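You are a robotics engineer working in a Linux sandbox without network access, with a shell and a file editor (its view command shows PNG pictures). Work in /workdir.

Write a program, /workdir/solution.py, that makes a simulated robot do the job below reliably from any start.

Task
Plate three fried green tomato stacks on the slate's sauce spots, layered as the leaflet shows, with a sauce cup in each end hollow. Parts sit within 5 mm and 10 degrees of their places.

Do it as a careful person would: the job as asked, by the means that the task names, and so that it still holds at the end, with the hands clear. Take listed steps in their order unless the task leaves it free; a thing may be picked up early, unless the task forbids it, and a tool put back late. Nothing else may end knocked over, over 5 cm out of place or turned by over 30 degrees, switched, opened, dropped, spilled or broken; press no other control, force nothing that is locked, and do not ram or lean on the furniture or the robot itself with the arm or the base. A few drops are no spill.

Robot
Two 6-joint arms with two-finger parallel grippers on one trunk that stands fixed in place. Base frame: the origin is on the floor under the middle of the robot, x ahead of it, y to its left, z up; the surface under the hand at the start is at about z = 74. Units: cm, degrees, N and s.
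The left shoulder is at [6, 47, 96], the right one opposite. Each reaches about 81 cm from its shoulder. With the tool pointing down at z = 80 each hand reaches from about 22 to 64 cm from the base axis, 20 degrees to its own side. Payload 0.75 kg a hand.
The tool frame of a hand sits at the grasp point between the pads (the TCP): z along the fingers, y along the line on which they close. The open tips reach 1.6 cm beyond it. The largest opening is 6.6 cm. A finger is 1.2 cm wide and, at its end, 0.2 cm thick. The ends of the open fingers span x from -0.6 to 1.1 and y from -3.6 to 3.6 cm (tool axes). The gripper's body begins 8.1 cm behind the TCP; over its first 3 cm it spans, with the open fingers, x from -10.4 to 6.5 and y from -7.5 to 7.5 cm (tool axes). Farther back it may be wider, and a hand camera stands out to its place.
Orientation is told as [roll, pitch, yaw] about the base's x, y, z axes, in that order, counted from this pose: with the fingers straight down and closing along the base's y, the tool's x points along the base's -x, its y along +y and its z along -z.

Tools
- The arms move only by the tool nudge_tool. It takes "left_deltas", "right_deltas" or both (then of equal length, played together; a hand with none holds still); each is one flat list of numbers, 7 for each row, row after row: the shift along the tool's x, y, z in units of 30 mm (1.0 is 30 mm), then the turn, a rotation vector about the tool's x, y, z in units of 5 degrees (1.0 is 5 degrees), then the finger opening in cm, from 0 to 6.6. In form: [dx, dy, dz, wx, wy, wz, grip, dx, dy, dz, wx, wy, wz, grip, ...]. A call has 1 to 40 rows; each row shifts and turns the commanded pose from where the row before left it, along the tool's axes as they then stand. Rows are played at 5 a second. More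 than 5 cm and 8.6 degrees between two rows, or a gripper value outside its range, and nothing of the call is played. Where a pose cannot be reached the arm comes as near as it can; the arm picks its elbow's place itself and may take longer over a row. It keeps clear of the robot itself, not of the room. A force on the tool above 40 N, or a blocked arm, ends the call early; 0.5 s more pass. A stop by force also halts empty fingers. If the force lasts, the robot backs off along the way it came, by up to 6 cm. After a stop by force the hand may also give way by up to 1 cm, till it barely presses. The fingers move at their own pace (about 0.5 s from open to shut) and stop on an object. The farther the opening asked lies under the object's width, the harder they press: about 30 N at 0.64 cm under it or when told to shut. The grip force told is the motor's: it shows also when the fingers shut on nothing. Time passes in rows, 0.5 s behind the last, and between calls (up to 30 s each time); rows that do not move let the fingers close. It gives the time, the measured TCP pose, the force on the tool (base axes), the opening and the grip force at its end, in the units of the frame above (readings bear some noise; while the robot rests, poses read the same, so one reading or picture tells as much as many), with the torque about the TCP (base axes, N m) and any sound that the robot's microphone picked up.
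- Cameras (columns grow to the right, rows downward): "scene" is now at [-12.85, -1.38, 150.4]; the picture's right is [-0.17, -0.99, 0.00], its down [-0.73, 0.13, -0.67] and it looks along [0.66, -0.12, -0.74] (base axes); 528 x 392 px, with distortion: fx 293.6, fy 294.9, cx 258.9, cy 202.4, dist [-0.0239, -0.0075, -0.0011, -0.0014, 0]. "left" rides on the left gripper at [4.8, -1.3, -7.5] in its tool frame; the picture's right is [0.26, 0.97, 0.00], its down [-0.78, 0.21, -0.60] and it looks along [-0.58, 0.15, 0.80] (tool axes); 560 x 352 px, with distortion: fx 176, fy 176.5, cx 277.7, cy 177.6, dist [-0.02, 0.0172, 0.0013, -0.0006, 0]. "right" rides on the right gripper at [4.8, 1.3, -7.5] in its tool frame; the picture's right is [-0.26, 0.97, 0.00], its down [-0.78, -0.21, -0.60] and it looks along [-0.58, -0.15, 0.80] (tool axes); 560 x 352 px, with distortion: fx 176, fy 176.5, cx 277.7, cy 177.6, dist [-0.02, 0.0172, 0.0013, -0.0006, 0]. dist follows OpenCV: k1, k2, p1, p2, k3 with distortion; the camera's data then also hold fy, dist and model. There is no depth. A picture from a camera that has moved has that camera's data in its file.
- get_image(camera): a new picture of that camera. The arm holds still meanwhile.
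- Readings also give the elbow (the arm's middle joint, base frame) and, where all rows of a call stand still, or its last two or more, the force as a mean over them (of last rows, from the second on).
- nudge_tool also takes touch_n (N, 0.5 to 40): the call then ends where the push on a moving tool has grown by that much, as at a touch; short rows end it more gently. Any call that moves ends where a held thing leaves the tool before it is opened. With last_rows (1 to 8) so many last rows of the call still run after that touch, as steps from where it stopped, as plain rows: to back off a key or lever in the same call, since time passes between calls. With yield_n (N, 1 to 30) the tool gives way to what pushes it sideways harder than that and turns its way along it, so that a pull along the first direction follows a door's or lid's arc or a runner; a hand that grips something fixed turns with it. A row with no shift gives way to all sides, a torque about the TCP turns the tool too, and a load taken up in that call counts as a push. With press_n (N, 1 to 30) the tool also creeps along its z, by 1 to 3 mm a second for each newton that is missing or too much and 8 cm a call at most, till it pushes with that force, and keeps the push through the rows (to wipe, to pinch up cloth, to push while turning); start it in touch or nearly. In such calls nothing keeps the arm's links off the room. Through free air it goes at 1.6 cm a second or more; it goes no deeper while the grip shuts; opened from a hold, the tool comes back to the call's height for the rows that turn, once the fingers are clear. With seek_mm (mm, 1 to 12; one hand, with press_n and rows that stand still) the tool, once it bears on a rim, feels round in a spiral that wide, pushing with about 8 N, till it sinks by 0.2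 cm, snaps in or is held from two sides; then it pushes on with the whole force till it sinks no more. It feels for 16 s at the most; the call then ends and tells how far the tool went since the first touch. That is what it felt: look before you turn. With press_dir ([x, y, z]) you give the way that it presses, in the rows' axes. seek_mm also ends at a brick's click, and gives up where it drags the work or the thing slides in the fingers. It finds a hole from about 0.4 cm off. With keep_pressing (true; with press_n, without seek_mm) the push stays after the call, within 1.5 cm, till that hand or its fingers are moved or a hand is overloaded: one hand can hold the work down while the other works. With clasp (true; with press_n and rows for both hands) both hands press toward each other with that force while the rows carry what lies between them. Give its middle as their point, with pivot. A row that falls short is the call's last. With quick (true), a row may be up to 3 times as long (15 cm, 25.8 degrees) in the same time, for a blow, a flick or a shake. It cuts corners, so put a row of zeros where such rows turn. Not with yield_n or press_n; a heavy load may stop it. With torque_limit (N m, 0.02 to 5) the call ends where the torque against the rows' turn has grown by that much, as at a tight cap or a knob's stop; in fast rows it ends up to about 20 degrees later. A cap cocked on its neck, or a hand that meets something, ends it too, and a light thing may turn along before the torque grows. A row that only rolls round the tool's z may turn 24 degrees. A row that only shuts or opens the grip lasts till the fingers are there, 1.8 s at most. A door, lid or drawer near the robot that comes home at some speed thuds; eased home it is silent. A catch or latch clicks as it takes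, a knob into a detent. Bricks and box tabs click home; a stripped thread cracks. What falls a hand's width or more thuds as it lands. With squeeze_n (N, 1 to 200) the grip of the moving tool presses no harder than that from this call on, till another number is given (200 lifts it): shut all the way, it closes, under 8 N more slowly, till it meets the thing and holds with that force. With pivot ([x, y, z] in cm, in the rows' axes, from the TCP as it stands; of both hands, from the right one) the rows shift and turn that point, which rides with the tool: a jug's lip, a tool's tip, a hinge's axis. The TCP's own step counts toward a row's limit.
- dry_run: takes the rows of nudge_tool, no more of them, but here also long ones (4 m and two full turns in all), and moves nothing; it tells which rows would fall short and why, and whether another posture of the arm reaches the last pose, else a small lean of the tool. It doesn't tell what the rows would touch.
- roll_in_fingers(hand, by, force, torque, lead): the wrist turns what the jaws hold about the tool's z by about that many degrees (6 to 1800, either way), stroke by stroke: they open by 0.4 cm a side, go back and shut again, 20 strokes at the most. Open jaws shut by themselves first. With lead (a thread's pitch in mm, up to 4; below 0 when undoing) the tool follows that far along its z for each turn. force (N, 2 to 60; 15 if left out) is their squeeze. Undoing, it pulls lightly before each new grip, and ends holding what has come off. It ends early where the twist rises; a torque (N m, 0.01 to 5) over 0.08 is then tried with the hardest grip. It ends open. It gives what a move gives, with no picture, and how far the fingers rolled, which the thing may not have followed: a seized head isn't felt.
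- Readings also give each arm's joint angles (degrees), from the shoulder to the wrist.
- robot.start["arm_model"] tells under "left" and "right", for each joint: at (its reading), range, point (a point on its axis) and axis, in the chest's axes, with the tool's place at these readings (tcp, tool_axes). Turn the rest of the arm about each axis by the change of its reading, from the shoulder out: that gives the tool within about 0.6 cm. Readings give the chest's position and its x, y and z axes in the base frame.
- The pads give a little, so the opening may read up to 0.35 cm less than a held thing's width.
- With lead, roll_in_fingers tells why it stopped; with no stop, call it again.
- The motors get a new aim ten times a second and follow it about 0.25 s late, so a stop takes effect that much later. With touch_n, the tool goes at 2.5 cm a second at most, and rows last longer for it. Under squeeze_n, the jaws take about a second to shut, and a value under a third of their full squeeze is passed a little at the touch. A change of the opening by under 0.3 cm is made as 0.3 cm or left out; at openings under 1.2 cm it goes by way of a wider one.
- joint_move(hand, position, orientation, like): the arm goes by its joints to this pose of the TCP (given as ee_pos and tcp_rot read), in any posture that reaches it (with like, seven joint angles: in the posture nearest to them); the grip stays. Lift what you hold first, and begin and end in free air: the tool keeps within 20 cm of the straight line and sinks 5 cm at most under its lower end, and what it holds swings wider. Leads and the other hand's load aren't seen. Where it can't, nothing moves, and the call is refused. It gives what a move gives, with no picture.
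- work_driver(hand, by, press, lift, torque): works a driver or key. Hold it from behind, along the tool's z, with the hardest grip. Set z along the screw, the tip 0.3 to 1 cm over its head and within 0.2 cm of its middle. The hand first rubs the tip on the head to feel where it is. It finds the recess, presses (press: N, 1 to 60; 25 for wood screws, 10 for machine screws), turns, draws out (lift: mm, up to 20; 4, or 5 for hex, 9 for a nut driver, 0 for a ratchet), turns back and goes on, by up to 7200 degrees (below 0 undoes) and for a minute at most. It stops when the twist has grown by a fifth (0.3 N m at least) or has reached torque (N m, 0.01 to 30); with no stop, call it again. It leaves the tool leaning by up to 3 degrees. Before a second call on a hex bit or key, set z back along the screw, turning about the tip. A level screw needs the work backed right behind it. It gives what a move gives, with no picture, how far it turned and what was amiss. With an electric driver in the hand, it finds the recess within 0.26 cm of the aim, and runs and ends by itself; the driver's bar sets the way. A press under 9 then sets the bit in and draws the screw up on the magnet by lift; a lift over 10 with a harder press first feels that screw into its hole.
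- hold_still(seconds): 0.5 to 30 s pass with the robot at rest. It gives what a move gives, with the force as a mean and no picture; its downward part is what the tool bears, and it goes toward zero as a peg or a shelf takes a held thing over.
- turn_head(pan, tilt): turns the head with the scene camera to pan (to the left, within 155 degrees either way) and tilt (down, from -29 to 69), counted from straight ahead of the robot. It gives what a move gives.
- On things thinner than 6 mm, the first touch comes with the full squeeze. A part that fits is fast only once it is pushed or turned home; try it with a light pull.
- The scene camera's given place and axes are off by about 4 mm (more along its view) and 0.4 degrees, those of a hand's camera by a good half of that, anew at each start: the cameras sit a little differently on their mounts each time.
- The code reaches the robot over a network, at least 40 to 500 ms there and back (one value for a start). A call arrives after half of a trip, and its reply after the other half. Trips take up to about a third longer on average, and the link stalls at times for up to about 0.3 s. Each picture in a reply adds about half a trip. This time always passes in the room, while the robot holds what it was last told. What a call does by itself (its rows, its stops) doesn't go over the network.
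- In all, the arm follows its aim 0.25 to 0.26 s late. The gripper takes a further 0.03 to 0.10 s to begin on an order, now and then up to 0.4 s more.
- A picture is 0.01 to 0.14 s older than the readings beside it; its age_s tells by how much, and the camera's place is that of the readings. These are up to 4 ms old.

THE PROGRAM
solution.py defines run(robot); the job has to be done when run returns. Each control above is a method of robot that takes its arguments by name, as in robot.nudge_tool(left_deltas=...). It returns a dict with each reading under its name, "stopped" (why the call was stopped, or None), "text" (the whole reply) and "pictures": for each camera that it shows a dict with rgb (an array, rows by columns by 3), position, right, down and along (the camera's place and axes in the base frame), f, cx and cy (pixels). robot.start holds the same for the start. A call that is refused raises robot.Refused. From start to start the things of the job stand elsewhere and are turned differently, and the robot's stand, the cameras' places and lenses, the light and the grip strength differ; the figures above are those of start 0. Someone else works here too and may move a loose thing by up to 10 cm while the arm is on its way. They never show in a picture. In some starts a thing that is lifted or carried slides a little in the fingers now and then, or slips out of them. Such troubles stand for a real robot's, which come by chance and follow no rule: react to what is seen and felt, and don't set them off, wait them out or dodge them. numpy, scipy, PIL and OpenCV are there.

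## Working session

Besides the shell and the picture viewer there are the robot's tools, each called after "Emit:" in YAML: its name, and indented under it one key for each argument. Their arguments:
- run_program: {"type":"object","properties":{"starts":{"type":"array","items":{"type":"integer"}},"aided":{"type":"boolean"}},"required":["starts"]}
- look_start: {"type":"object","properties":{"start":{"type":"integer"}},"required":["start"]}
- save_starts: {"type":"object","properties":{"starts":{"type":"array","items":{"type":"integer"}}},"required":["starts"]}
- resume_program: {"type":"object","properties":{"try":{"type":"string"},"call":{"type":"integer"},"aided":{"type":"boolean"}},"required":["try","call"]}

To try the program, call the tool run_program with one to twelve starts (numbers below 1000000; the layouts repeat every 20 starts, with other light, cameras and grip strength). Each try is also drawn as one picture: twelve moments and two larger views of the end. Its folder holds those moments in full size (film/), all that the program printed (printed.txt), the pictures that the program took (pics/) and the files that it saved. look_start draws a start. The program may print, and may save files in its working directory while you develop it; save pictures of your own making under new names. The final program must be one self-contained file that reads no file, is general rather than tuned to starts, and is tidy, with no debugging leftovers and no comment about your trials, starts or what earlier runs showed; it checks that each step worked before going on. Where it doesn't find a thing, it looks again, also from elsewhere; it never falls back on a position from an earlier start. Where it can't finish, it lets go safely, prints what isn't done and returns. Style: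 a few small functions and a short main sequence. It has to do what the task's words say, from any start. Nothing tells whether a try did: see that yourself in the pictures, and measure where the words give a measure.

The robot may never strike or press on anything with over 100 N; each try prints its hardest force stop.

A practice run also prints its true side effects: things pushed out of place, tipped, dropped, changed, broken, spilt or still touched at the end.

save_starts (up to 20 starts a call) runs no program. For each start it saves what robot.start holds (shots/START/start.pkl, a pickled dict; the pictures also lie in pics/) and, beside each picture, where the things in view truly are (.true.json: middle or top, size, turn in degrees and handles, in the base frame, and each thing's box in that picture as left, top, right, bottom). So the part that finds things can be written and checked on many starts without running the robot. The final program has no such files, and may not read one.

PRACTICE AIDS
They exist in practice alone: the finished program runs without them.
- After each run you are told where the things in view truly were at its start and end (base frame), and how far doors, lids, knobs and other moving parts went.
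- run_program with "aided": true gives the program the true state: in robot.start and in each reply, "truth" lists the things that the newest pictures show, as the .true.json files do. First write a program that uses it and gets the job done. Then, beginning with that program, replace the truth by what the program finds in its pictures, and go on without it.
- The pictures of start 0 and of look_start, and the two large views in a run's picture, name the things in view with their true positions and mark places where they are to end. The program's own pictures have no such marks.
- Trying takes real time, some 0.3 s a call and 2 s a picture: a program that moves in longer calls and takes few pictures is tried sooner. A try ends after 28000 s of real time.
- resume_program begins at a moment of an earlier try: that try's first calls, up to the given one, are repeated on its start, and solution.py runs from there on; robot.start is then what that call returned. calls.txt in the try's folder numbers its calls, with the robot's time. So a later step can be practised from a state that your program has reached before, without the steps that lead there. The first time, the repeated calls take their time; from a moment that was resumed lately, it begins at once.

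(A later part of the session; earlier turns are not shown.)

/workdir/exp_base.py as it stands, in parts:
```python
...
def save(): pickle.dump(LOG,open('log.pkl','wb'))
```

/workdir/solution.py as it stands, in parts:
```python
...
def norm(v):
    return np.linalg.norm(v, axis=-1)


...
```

View /workdir/runs/045_start172/film.png

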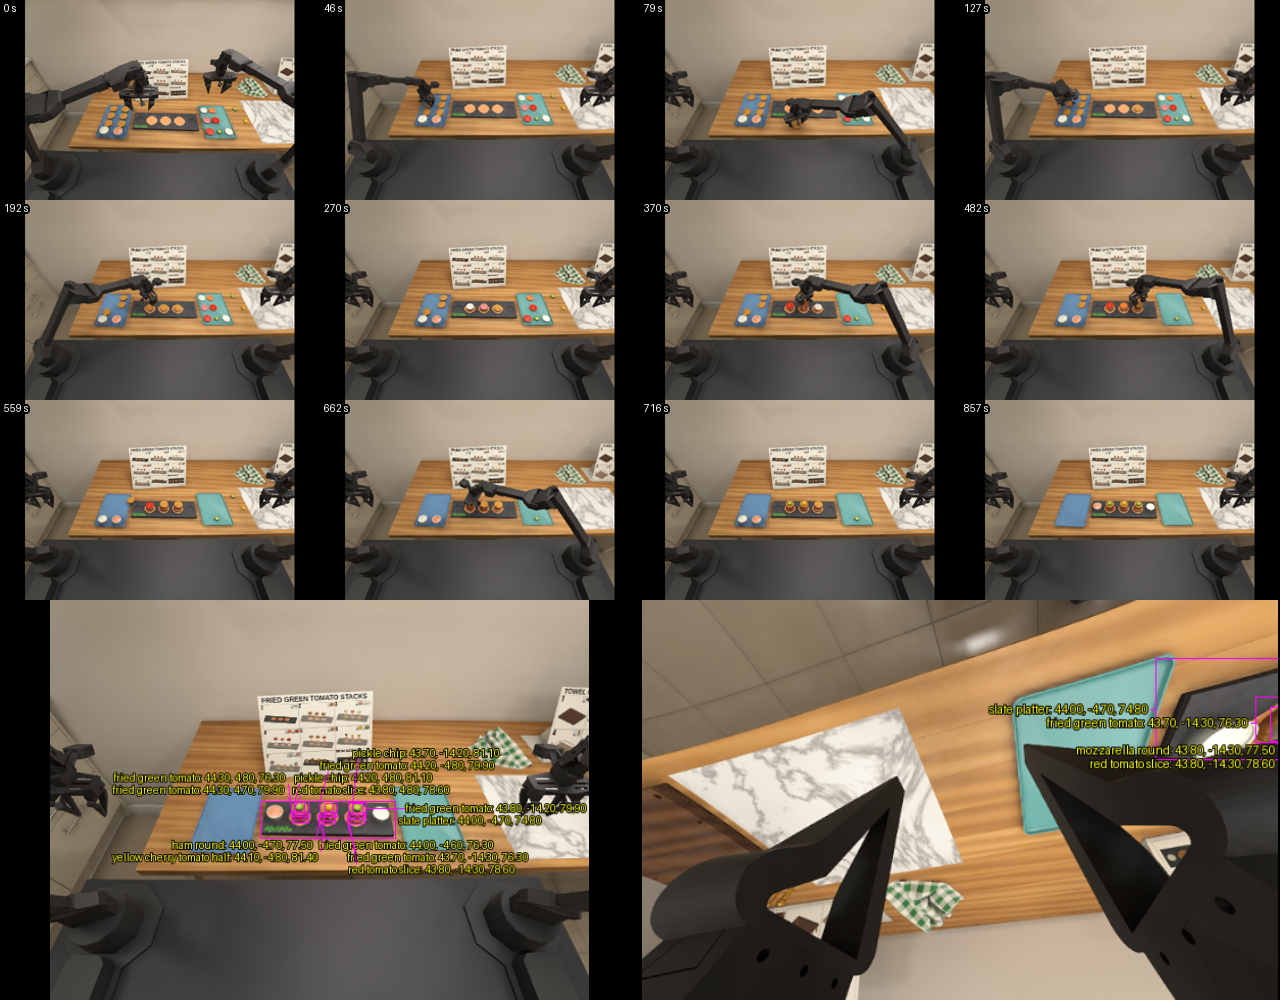

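```bash
cd /workdir && mkdir -p v && cat > v/err045.py <<'EOF'
import numpy as np
D={
168:((47.6,4.7,-93),"f 47.0 -4.6 79.9;m 47.0 -4.8 77.5;r 48.1 14.2 78.6;f 47.0 -4.8 76.3;p 48.0 14.2 81.1;f 47.6 4.7 79.9;h 47.5 4.7 77.5;o 47.5 4.7 78.6;f 47.5 4.7 76.3;c 47.6 4.7 81.4;f 48.1 14.1 79.9;m 48.0 14.1 77.5;f 48.0 14.3 76.3;p 47.0 -4.8 81.1;P 48.5 22.4 76.8"),
169:((45.0,5.2,-85),"f 44.1 14.7 79.9;m 45.6 -4.3 77.5;r 44.2 14.7 78.6;f 45.7 -4.2 79.9;p 44.3 14.7 81.1;f 45.0 5.2 76.3;h 44.9 5.3 77.5;o 44.9 5.3 78.6;f 45.7 -4.1 76.3;c 44.8 5.3 81.4;f 44.1 14.7 76.3;m 44.2 14.6 77.5;r 45.7 -4.3 78.6;f 44.9 5.3 79.9;p 45.7 -4.2 81.1"),
170:((48.6,5.5,-93),"f 48.2 -3.9 79.9;r 49.3 15.0 78.6;f 49.1 14.9 79.9;p 49.2 15.0 81.1;f 48.2 -3.9 76.3;h 48.6 5.5 77.5;o 48.7 5.5 78.6;f 49.2 15.0 76.3;c 48.7 5.5 81.4;f 48.8 5.4 76.3;m 49.1 15.1 77.5;f 48.6 5.5 79.9;p 48.0 -4.1 81.1;P 49.6 23.2 76.8;W 47.8 -12.3 76.8"),
171:((42.0,0.3,-93),"f 42.1 0.3 79.9;r 42.4 9.7 78.6;f 41.5 -9.2 79.9;p 42.5 9.7 81.1;f 42.0 0.3 76.3;h 42.0 0.2 77.5;o 42.1 0.4 78.6;f 41.4 -9.1 76.3;c 42.0 0.2 81.4;f 42.6 9.7 79.9;m 42.6 9.7 77.5;r 41.4 -9.2 78.6;f 42.5 9.8 76.3;p 41.5 -9.1 81.1;P 43.0 18.2 76.8"),
172:((44.0,-4.7,-91),"f 44.0 -4.6 76.3;m 44.2 4.7 77.5;r 43.8 4.8 78.6;f 44.3 4.7 79.9;p 44.2 4.8 81.1;f 43.7 -14.3 76.3;h 44.0 -4.7 77.5;o 44.1 -4.7 78.6;f 44.2 -4.8 79.9;c 44.1 -4.8 81.4;f 43.8 -14.2 79.9;m 43.8 -14.3 77.5;r 43.8 -14.3 78.6;f 44.3 4.8 76.3;p 43.7 -14.2 81.1"),
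173:((46.1,9.5,-90),"f 46.2 9.4 79.9;r 46.2 19.0 78.6;f 46.1 19.0 79.9;p 46.1 0.0 81.1;f 46.1 0.0 76.3;h 46.2 9.5 77.5;o 46.2 9.5 78.6;f 46.2 0.1 79.9;c 46.0 9.6 81.4;f 46.1 9.6 76.3;m 46.1 19.0 77.5;f 46.0 19.1 76.3;p 46.1 19.0 81.1;P 45.9 27.4 76.8;W 46.1 -8.4 76.8"),
174:((48.1,0.4,-85),"f 47.3 9.9 79.9;r 47.4 9.9 78.6;f 48.1 0.5 79.9;p 47.3 9.8 81.1;f 48.2 0.4 76.3;h 47.9 0.4 77.5;o 48.1 0.4 78.6;f 47.1 10.0 76.3;c 48.0 0.3 81.4;f 48.9 -9.0 76.3;m 47.3 10.0 77.5;r 48.8 -9.1 78.6;f 48.9 -9.0 79.9;p 48.9 -9.1 81.1;P 46.4 18.2 76.8"),
175:((45.9,0.0,-87),"f 45.5 9.5 79.9;r 45.6 9.5 78.6;f 45.5 9.5 76.3;p 45.5 9.5 81.1;f 46.0 -0.1 79.9;h 45.9 0.0 77.5;o 46.1 -0.1 78.6;f 45.9 0.0 76.3;c 45.8 0.1 81.4;f 46.4 -9.4 79.9;m 45.4 9.6 77.5;f 46.4 -9.4 76.3;p 46.3 -9.4 81.1;P 45.1 17.8 76.8;W 46.8 -17.8 76.8"),
176:((44.9,4.5,-86),"f 44.2 14.0 79.9;m 45.6 -5.1 77.5;r 44.4 13.9 78.6;f 45.5 -5.0 79.9;p 44.2 13.9 81.1;f 44.9 4.4 76.3;h 44.8 4.4 77.5;o 45.0 4.4 78.6;f 45.5 -4.9 76.3;c 44.9 4.5 81.4;f 45.1 4.6 79.9;m 44.2 14.0 77.5;r 45.7 -5.0 78.6;f 44.2 14.0 76.3;p 45.6 -5.1 81.1"),
177:((44.5,0.1,-90),"f 44.5 -9.4 79.9;m 44.5 9.5 77.5;r 44.4 9.5 78.6;f 44.4 -9.4 76.3;p 44.5 9.5 81.1;f 44.5 0.1 76.3;h 44.5 0.1 77.5;o 44.6 0.1 78.6;f 44.6 0.1 79.9;c 44.5 0.0 81.4;f 44.5 9.7 76.3;f 44.8 9.5 79.9;p 44.5 -9.4 81.1;P 44.6 17.9 76.8;W 44.5 -17.7 76.8"),
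178:((34.2,15.3,-98),"f 34.3 15.3 79.9;m 32.8 5.9 77.5;r 32.9 5.8 78.6;f 35.6 24.7 79.9;p 35.5 24.8 81.1;f 32.9 6.0 76.3;h 34.2 15.4 77.5;o 34.2 15.2 78.6;f 35.5 24.7 76.3;c 34.1 15.4 81.4;f 34.3 15.3 76.3;m 35.5 24.6 77.5;r 35.4 24.7 78.6;f 32.9 5.9 79.9;p 32.9 5.9 81.1"),
179:((45.6,0.2,85),"f 44.8 -9.1 79.9;r 46.5 9.6 78.6;f 44.9 -9.1 76.3;p 46.4 9.7 81.1;f 45.7 0.3 79.9;h 45.6 0.2 77.5;o 45.6 0.4 78.6;f 45.8 0.3 76.3;c 45.5 0.1 81.4;f 46.6 9.7 79.9;m 46.4 9.7 77.5;f 46.5 9.7 76.3;p 44.9 -9.3 81.1;P 44.1 -17.6 76.8;W 47.1 18.0 76.8"),
}
OK={'f':[(u,z) for u in(-9.5,0,9.5) for z in(76.3,79.9)],'m':[(-9.5,77.5),(9.5,77.5)],'h':[(0,77.5)],'r':[(-9.5,78.6),(9.5,78.6)],'o':[(0,78.6)],'p':[(-9.5,81.1),(9.5,81.1)],'c':[(0,81.4)],'P':[(-17.8,76.8)],'W':[(17.8,76.8)]}
for s,((x,y,a),t) in D.items():
    e=[]
    for it in t.split(';'):
        k,*p=it.split(); p=np.array(p,float)
        e.append((min(np.linalg.norm(p-[x+u*np.cos(np.radians(a)),y+u*np.sin(np.radians(a)),z]) for u,z in OK[k])*10,k))
    print(s,len(e),'worst %.1f mm (%s)'%max(e))
EOF
python3 v/err045.py
python3 - <<'EOF'
import glob
from PIL import Image, ImageDraw
ims=[]
for s in range(168,180):
    f=sorted(glob.glob(f'/workdir/runs/045_start{s}/film/*.png'))[-1]
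    im=Image.open(f).convert('RGB')
    ims.append((s,im))
print(ims[0][1].size)
W,H=ims[0][1].size
out=Image.new('RGB',(3*600,4*300))
for i,(s,im) in enumerate(ims):
    c=im.crop((int(W*0.2),int(H*0.36),int(W*0.76),int(H*0.36+W*0.28))).resize((600,300),Image.LANCZOS)
    ImageDraw.Draw(c).text((4,4),str(s),fill='yellow')
    out.paste(c,((i%3)*600,(i//3)*300))
out.save('/workdir/v/ends045.png')
EOF
for s in 168 172 178; do echo == $s; tail -22 runs/045_start$s/calls.txt | cut -c1-110; done; diff runs/045_start168/solution.py solution.py && echo same
```

```text
168 15 worst 2.1 mm (f)
169 15 worst 2.3 mm (m)
170 15 worst 2.2 mm (f)
171 15 worst 1.4 mm (P)
172 15 worst 3.7 mm (r)
173 15 worst 2.2 mm (P)
174 15 worst 2.2 mm (f)
175 15 worst 2.2 mm (o)
176 15 worst 2.2 mm (f)
177 15 worst 3.2 mm (f)
178 15 worst 1.4 mm (c)
179 15 worst 2.2 mm (f)
(640, 400)
== 168
457 771.0 s get_image
458 774.9 s nudge_tool
459 775.0 s get_image
460 778.3 s nudge_tool
461 778.3 s get_image
462 780.6 s nudge_tool
463 782.6 s nudge_tool
464 784.6 s nudge_tool
465 784.6 s get_image
466 788.7 s nudge_tool
467 788.8 s get_image
468 790.7 s nudge_tool
469 790.7 s get_image
470 792.4 s nudge_tool
471 794.0 s nudge_tool
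472 794.0 s get_image
473 795.3 s nudge_tool
474 797.2 s nudge_tool
475 797.3 s get_image
476 799.5 s nudge_tool
477 803.5 s nudge_tool
478 804.3 s joint_move
== 172
479 825.2 s nudge_tool
480 825.3 s get_image
481 827.7 s nudge_tool
482 829.3 s nudge_tool
483 831.8 s nudge_tool
484 833.8 s nudge_tool
485 833.8 s get_image
486 837.2 s nudge_tool
487 837.3 s get_image
488 839.2 s nudge_tool
489 839.3 s get_image
490 841.1 s nudge_tool
491 842.6 s nudge_tool
492 844.2 s nudge_tool
493 845.8 s nudge_tool
494 845.9 s get_image
495 847.3 s nudge_tool
496 849.2 s nudge_tool
497 849.3 s get_image
498 851.6 s nudge_tool
499 856.1 s nudge_tool
500 856.9 s joint_move
== 178
479 886.4 s joint_move
480 886.6 s get_image
481 890.4 s nudge_tool
482 890.6 s get_image
483 894.0 s nudge_tool
484 894.2 s get_image
485 896.7 s nudge_tool
486 899.4 s nudge_tool
487 901.5 s nudge_tool
488 901.7 s get_image
489 906.0 s nudge_tool
490 906.2 s get_image
491 908.4 s nudge_tool
492 908.6 s get_image
493 910.6 s nudge_tool
494 910.8 s get_image
495 912.3 s nudge_tool
496 914.4 s nudge_tool
497 914.6 s get_image
498 917.0 s nudge_tool
499 921.3 s nudge_tool
500 922.2 s joint_move
same
```

View /workdir/v/ends045.png

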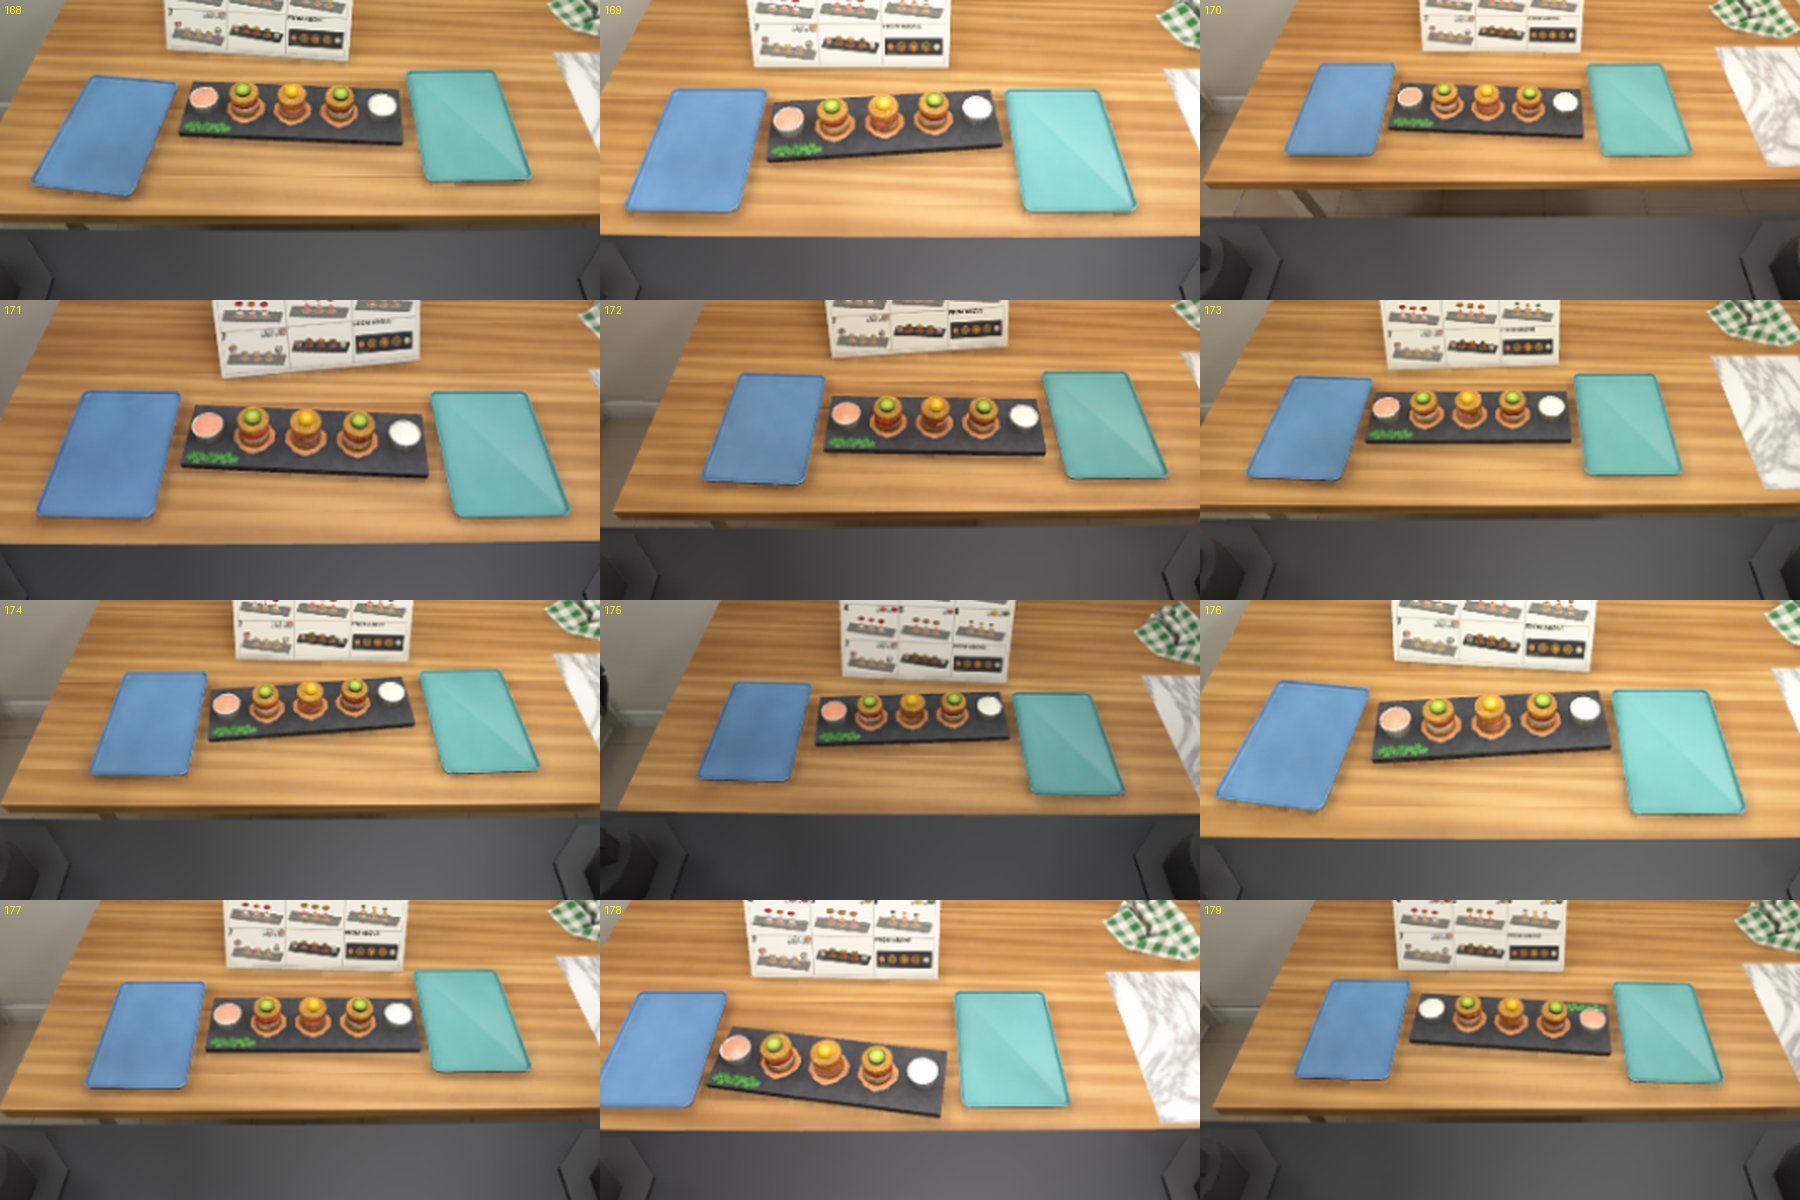

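```bash
cd /workdir && cat ov.py; for s in 169 170 172 178 179; do echo == $s; python3 - $s <<'EOF'
import sys,glob,os
s=sys.argv[1]
d=f'/workdir/runs/045_start{s}'
fs=sorted(glob.glob(d+'/pics/*.png'))
seq=[os.path.basename(f)[:-4] for f in fs]
line=[]
for n in seq:
    k,c=n.split('_')
    if c=='scene':
        print(' '.join(line)); line=[k+'S']
    else: line.append(k+c[0])
print(' '.join(line))
EOF
done; grep -v -E 'get_image$|nudge_tool$|joint_move$' runs/045_start172/calls.txt | head
```

```text
# overlay sheet: python3 ov.py run "[call numbers]" cols scale [crop]
import pickle,sys,cv2,glob,numpy as np
run=glob.glob(f'runs/{sys.argv[1]}*')[0];ns=eval(sys.argv[2]);cols=int(sys.argv[3]);s=float(sys.argv[4]);crop=eval(sys.argv[5]) if len(sys.argv)>5 else (0,352,0,560)
R=pickle.load(open(run+'/rec.pkl','rb')) if glob.glob(run+'/rec.pkl') else [];ims=[]
for n in ns:
    k=[r['k'] for r in R if r['what']=='pic' and r['n']==n]
    if not k:continue
    f=[x for x in sorted(glob.glob(f'{run}/pics/*.png'),key=lambda x:int(x.split('/')[-1].split('_')[0])) if '/000_' not in x][k[0]-1:]
    im=cv2.resize(cv2.imread(f[0]),None,fx=s,fy=s,interpolation=cv2.INTER_CUBIC)
    for k,r in enumerate([r for r in R if r['what']=='draw' and r['n']==n]):
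        for u in r['uv']:
            if abs(u).max()<2000:cv2.circle(im,tuple(np.int32(((u+.5)*s-.5)*16)),12,[(0,255,0),(255,255,0),(255,0,255)][k%3],-1,cv2.LINE_AA,4)
    im=im[int(crop[0]*s):int(crop[1]*s),int(crop[2]*s):int(crop[3]*s)].copy();cv2.putText(im,str(n),(5,20),0,.7,(0,255,255),2);ims.append(im)
while len(ims)%cols:ims.append(ims[0]*0)
cv2.imwrite('v/z.png',np.vstack([np.hstack(ims[k:k+cols]) for k in range(0,len(ims),cols)]))
== 169
000l 000r
000S
005S 008l 014r 020l 022l 027l 030l 032l 036l 039l
045S 047l 050l 055l 058l 060l 064l 069l 072l
077S 079l 082l 089l 092l 094l 096l 100l
105S 107r 110r 114r
124S 126l 128l 135l 138l 140l 142l 145l
150S 152r 154r 160r 162r 164r 166r 170r
174S 176r 178r 183r 185r 187r 194r 197r
201S 203r 205r 211r
221S 223l
227S 229l 231l 236l 239l 241l 244l 247l
251S 253r 255r 260r 263r 265r 270r 273r
277S 279r 281r 286r 288r 290r 294r 297r
301S 303l 305l 310l 312l 314l 317l 320l
324S 326l 328l 332l 334l 336l 339l 343l
347S 349l 351l 355l 357l 359l 362l 365l
370S 375r 377r 382r
391S 393l 395l 399l 401l 403l 407l 410l
415S 417r 419r 423r 425r 427r 432r 435r
440S 442r 444r 448r 450r 452r 454r 457r
461S 463l 465l 469l
477S 479r 481r 487r 489r 491r 497r 500r
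505S 507l 509l 514l 516l 518l 521l 524l
== 170
000l 000r
000S
005S 008l 014r 020l 022l 029l 032l 034l 039l 043l
048S 050l 053l 058l 061l 063l 068l 071l
077S 079l 082l 087l 089l 092l 095l 099l
104S 106r 109r 113r
124S 126l 128l
133S 135l 137l 143l 145l 147l 152l 155l
160S 162r 164r 169r 171r 173r 176r 180r
184S 186r 188r 194r 196r 198r 201r 204r
209S 211r 213r 220r
231S 233l 235l 239l 242l 244l 247l 250l
254S 256r 258r 262r 265r 267r 273r 276r
281S 283r 285r 290r 292r 294r 300r 303r
307S 309l 311l 316l 318l 320l 326l 329l
333S 335l 337l 341l 343l 345l 348l 352l
356S 358l 360l 365l 367l 369l 371l 374l
379S 381r 383r 389r
398S 404l 406l 412l 414l 416l 420l 423l
427S 429r 431r 436r 438r 440r 445r 449r
453S 459r 461r 468r 470r 472r 476r 480r
484S 486l 488l 492l
500S 502r 504r 509r 511r 513r 517r 520r
524S 526l 528l 533l 535l 537l 540l 543l
== 172
000l 000r
000S
005S 008l 014r 020l 022l 027l
038S 041r 043r 049r 052r 054r 060r 064r
069S 071l
076S 078l 081l 085l 088l 091l 098l 101l
106S 108l 110l 115l 117l 120l 124l 127l
132S 134r 136r 142r 144r 147r 150r 153r
158S 160r 162r 167r 169r 171r 173r 176r
181S 183r 185r 192r 194r 196r 203r 206r
210S 212r 214r 218r 221r 223r 226r 229r
233S 235r 237r 241r 244r 246r 249r 252r
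256S 258r 260r 264r 266r 268r 273r 275r 278r
282S 284l 286l 290l
299S 301r 303r 309r 311r 314r 317r 320r
324S 326l 328l 332l 334l 336l 338l 342l
346S 348l 350l 355l
362S 364l 368l 370l 378l 380l 382l 387l 390l 393l 398l 401l
406S 411r 413r 419r 422r 424r 428r 431r
435S 437r 439r 443r 445r 447r 452r 455r
460S 462r 464r 468r 470r 472r 474r 477r
481S 483l 485l 489l
497S 499r 501r 505r 507r 509r 511r 514r
518S 520l 522l 527l 529l 531l 536l 539l
== 178
000l 000r
000S
005S 007l 014r 020l 022l 027l 030l 032l 034l 038l
043S 045l 048l 053l 056l 058l 062l 065l
071S 073l 076l 081l 083l 086l 088l 091l
096S 098r 101r 105r
115S 117l 119l 124l 126l 129l 132l 135l
140S 142r 144r 150r
159S 161l 163l 168l 170l 172l 175l 178l
183S 185r 187r 191r 194r 196r 198r 201r
206S 208l 210l 216l 218l 220l 222l 225l
230S 232r 234r 241r 244r 246r 250r 253r
258S 260r 262r 266r 268r 270r 276r 279r
283S 285l 287l
296S 298l 302l 304l 309l 312l 314l 319l 324l 327l
332S 334l
338S 340l 342l 346l 348l 350l 353l 357l
361S 363l 365l 369l 371l 373l 377l 380l
385S 387r 389r 394r
404S 410l 412l 416l 418l 420l 422l 425l
430S 432r 434r 440r
450S 452l 454l 458l 460l 462l 466l 468l 471l
476S 478r 480r 486r 488r 490r 495r 498r
503S 505l 507l 511l 513l 515l 519l 522l
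526S 528l 530l 534l 536l 538l 540l 543l
== 179
000l 000r
000S
005S 008l 014r 020l 022l 027l 030l 032l 036l 039l
045S 048l 050l 055l 058l 060l 064l 067l
073S 075l 078l 082l 085l 087l 093l 096l
101S 103r 106r 110r
122S 124l 126l 132l 134l 137l 141l 144l
149S 151r 153r 158r 160r 162r 169r 171r 174r
179S 181r 183r 187r 190r 192r 194r 197r
202S 204r 206r 210r
219S 221l 223l 227l 230l 232l 237l 240l
245S 247r 249r 253r 255r 258r 263r 266r
270S 272r 274r 278r 280r 282r 286r 289r
293S 295l 297l 301l 303l 306l 310l 313l
317S 319l 321l 325l 327l 329l 334l 337l
341S 343l 345l 349l 351l 353l 358l 362l
366S 368r 370r 374r
383S 389l 391l 398l 400l 402l 408l 411l
415S 417r 419r 423r 425r 427r 430r 433r
438S 440r
444S 446r 448r 452r 454r 456r 459r 462r
466S 468l 470l 476l
484S 486r 488r 492r 494r 496r 498r 501r
505S 507l 509l 515l 517l 519l 523l 526l
1 1.1 s turn_head
```

```bash
cd /workdir && python3 - <<'EOF'
from PIL import Image, ImageDraw
rows=[(169,['201_scene','203_right','211_right','221_scene','223_left','227_scene']),
(170,['104_scene','113_right','124_scene','126_left','128_left','133_scene']),
(172,['038_scene','069_scene','071_left','076_scene','078_left','106_scene']),
(172,['346_scene','348_left','350_left','355_left','362_scene','364_left']),
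(178,['283_scene','285_left','287_left','296_scene','298_left','332_scene']),
(178,['332_scene','334_left','338_scene','340_left','342_left','361_scene']),
(179,['415_scene','438_scene','440_right','444_scene','446_right','466_scene'])]
w,h=320,200
out=Image.new('RGB',(6*w,len(rows)*h))
for r,(s,ns) in enumerate(rows):
    for c,n in enumerate(ns):
        im=Image.open(f'runs/045_start{s}/pics/{n}.png').convert('RGB')
        if 'scene' in n: im=im.crop((110,105,470,330))
        im=im.resize((w,h),Image.LANCZOS)
        ImageDraw.Draw(im).text((4,4),f'{s} {n}',fill='yellow')
        out.paste(im,(c*w,r*h))
out.save('v/setbacks045.png')
EOF
```

```text
(no output)
```

View /workdir/v/setbacks045.png

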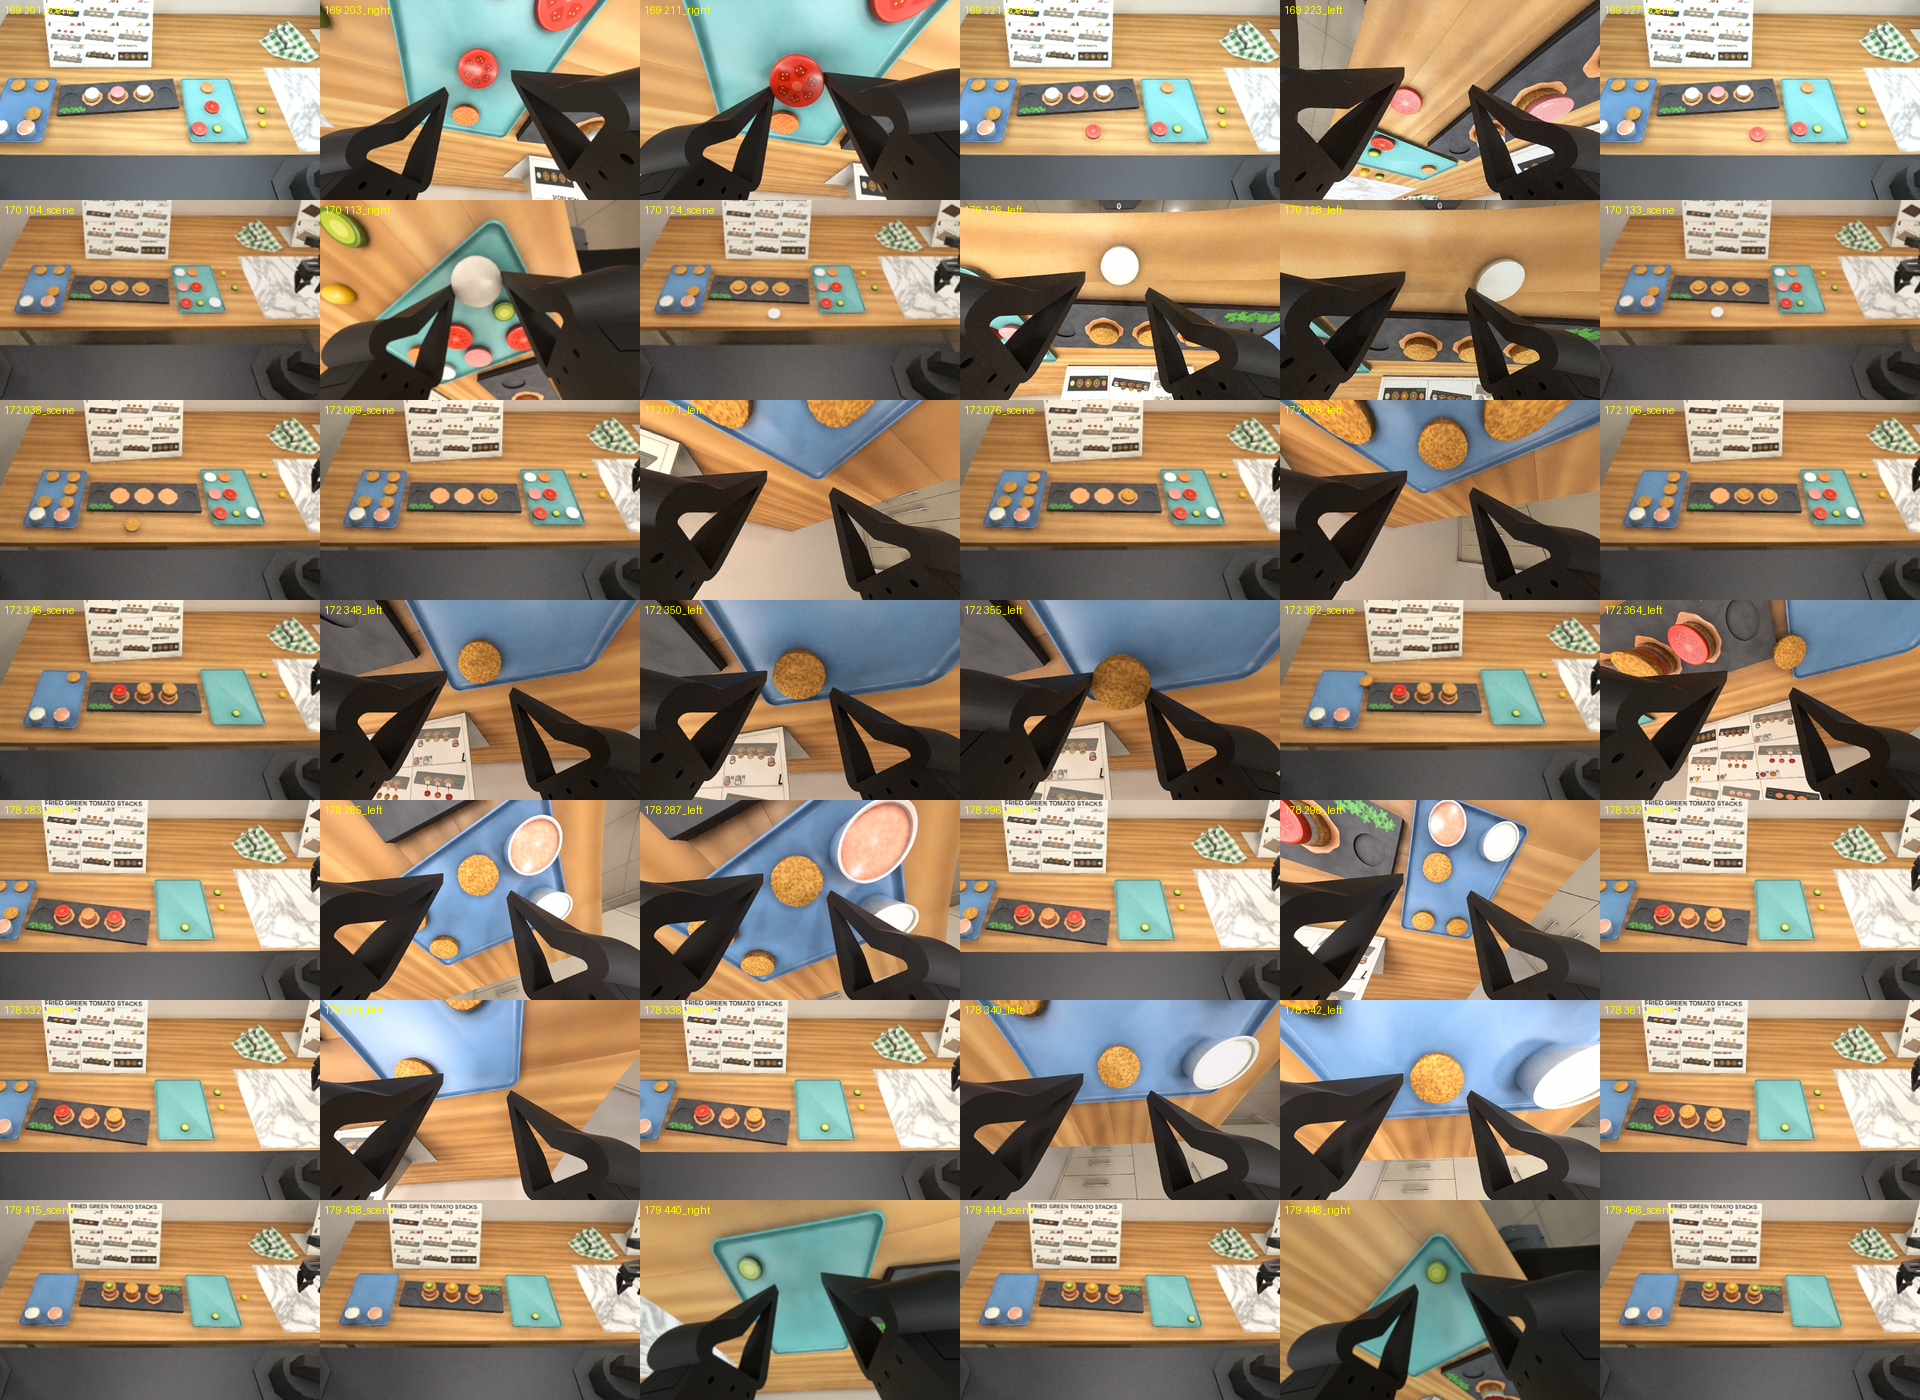

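```bash
cd /workdir && python3 - <<'EOF'
import glob,os
from PIL import Image, ImageDraw
tiles=[]
for s in (168,169,171,172,174,176,178):
    fs=[f for f in sorted(glob.glob(f'runs/045_start{s}/pics/*.png')) if '/000_' not in f]
    groups=[]
    for f in fs:
        if 'scene' in f: groups.append([])
        else: groups[-1].append(f)
    for g in [g for g in groups if len(g)>=6][-2:]:
        im=Image.open(g[-1]).convert('RGB').crop((130,30,430,270)).resize((375,300),Image.LANCZOS)
        ImageDraw.Draw(im).text((4,4),f'{s} {os.path.basename(g[-1])}',fill='yellow')
        tiles.append(im)
out=Image.new('RGB',(5*375,3*300))
for i,t in enumerate(tiles): out.paste(t,((i%5)*375,(i//5)*300))
out.save('v/cups045.png')
EOF
cmp solution.py runs/045_start179/solution.py && echo "solution.py is the version that was run"; grep -n -E 'open\(|pickle\.|truth|imwrite|np\.save|np\.load' solution.py; grep -c print solution.py
```

```text
solution.py is the version that was run
2
```

View /workdir/v/cups045.png

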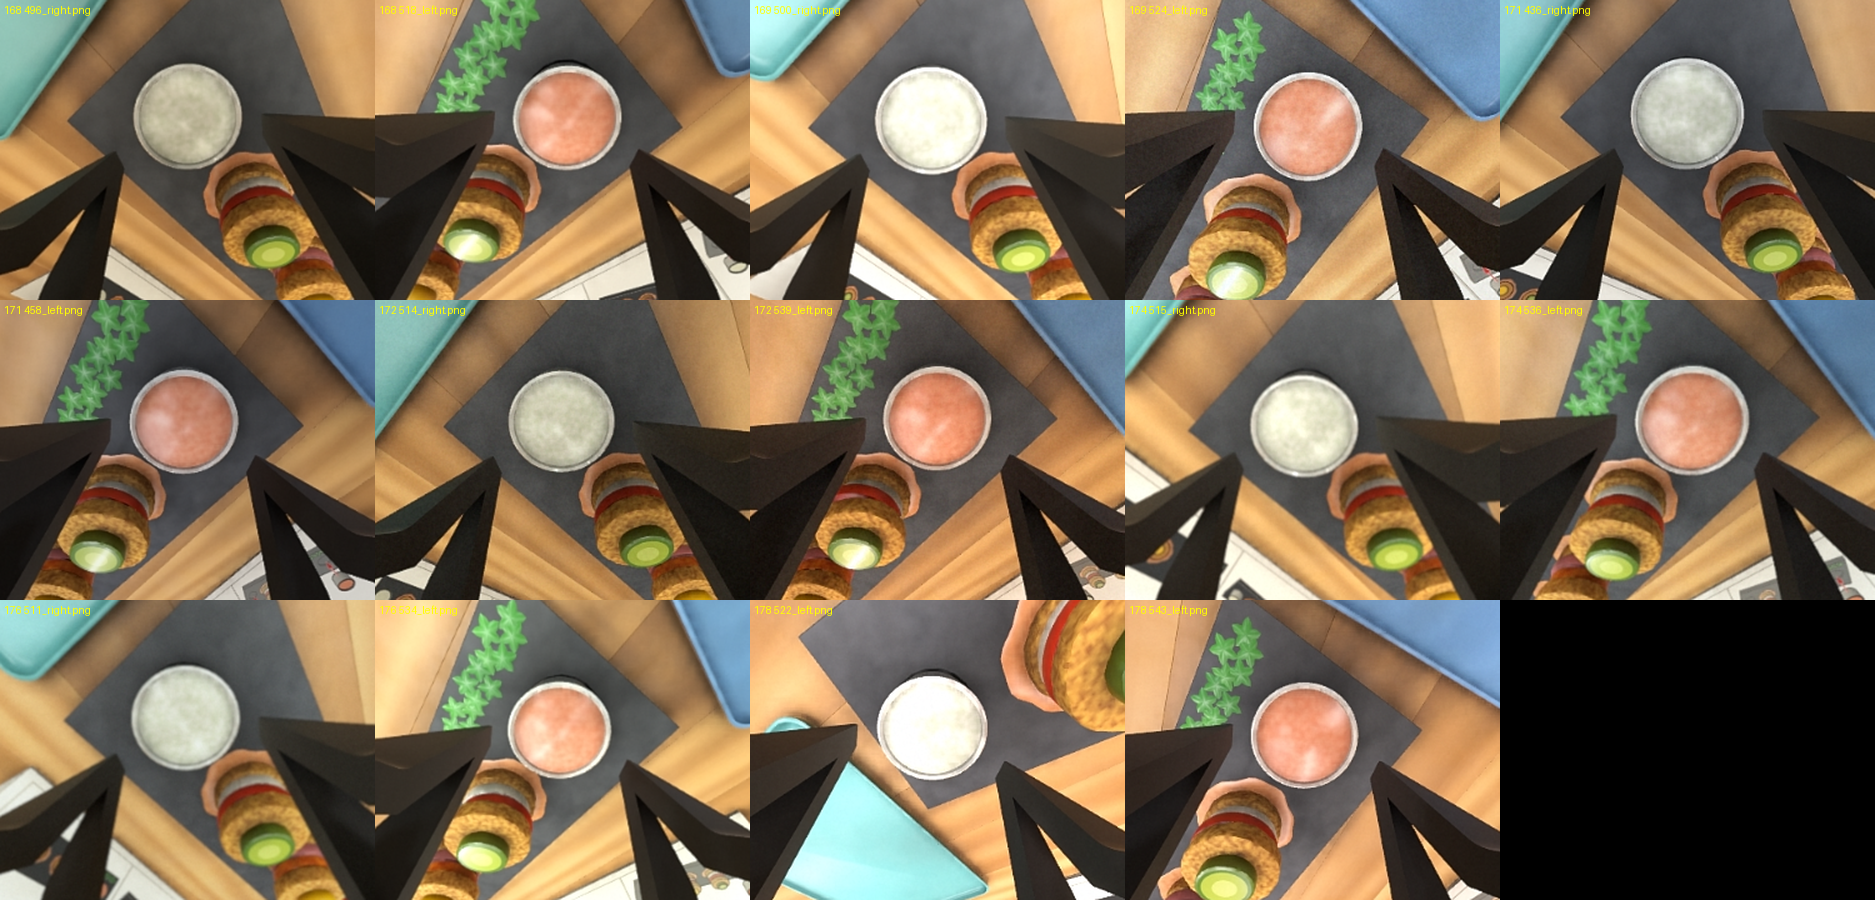

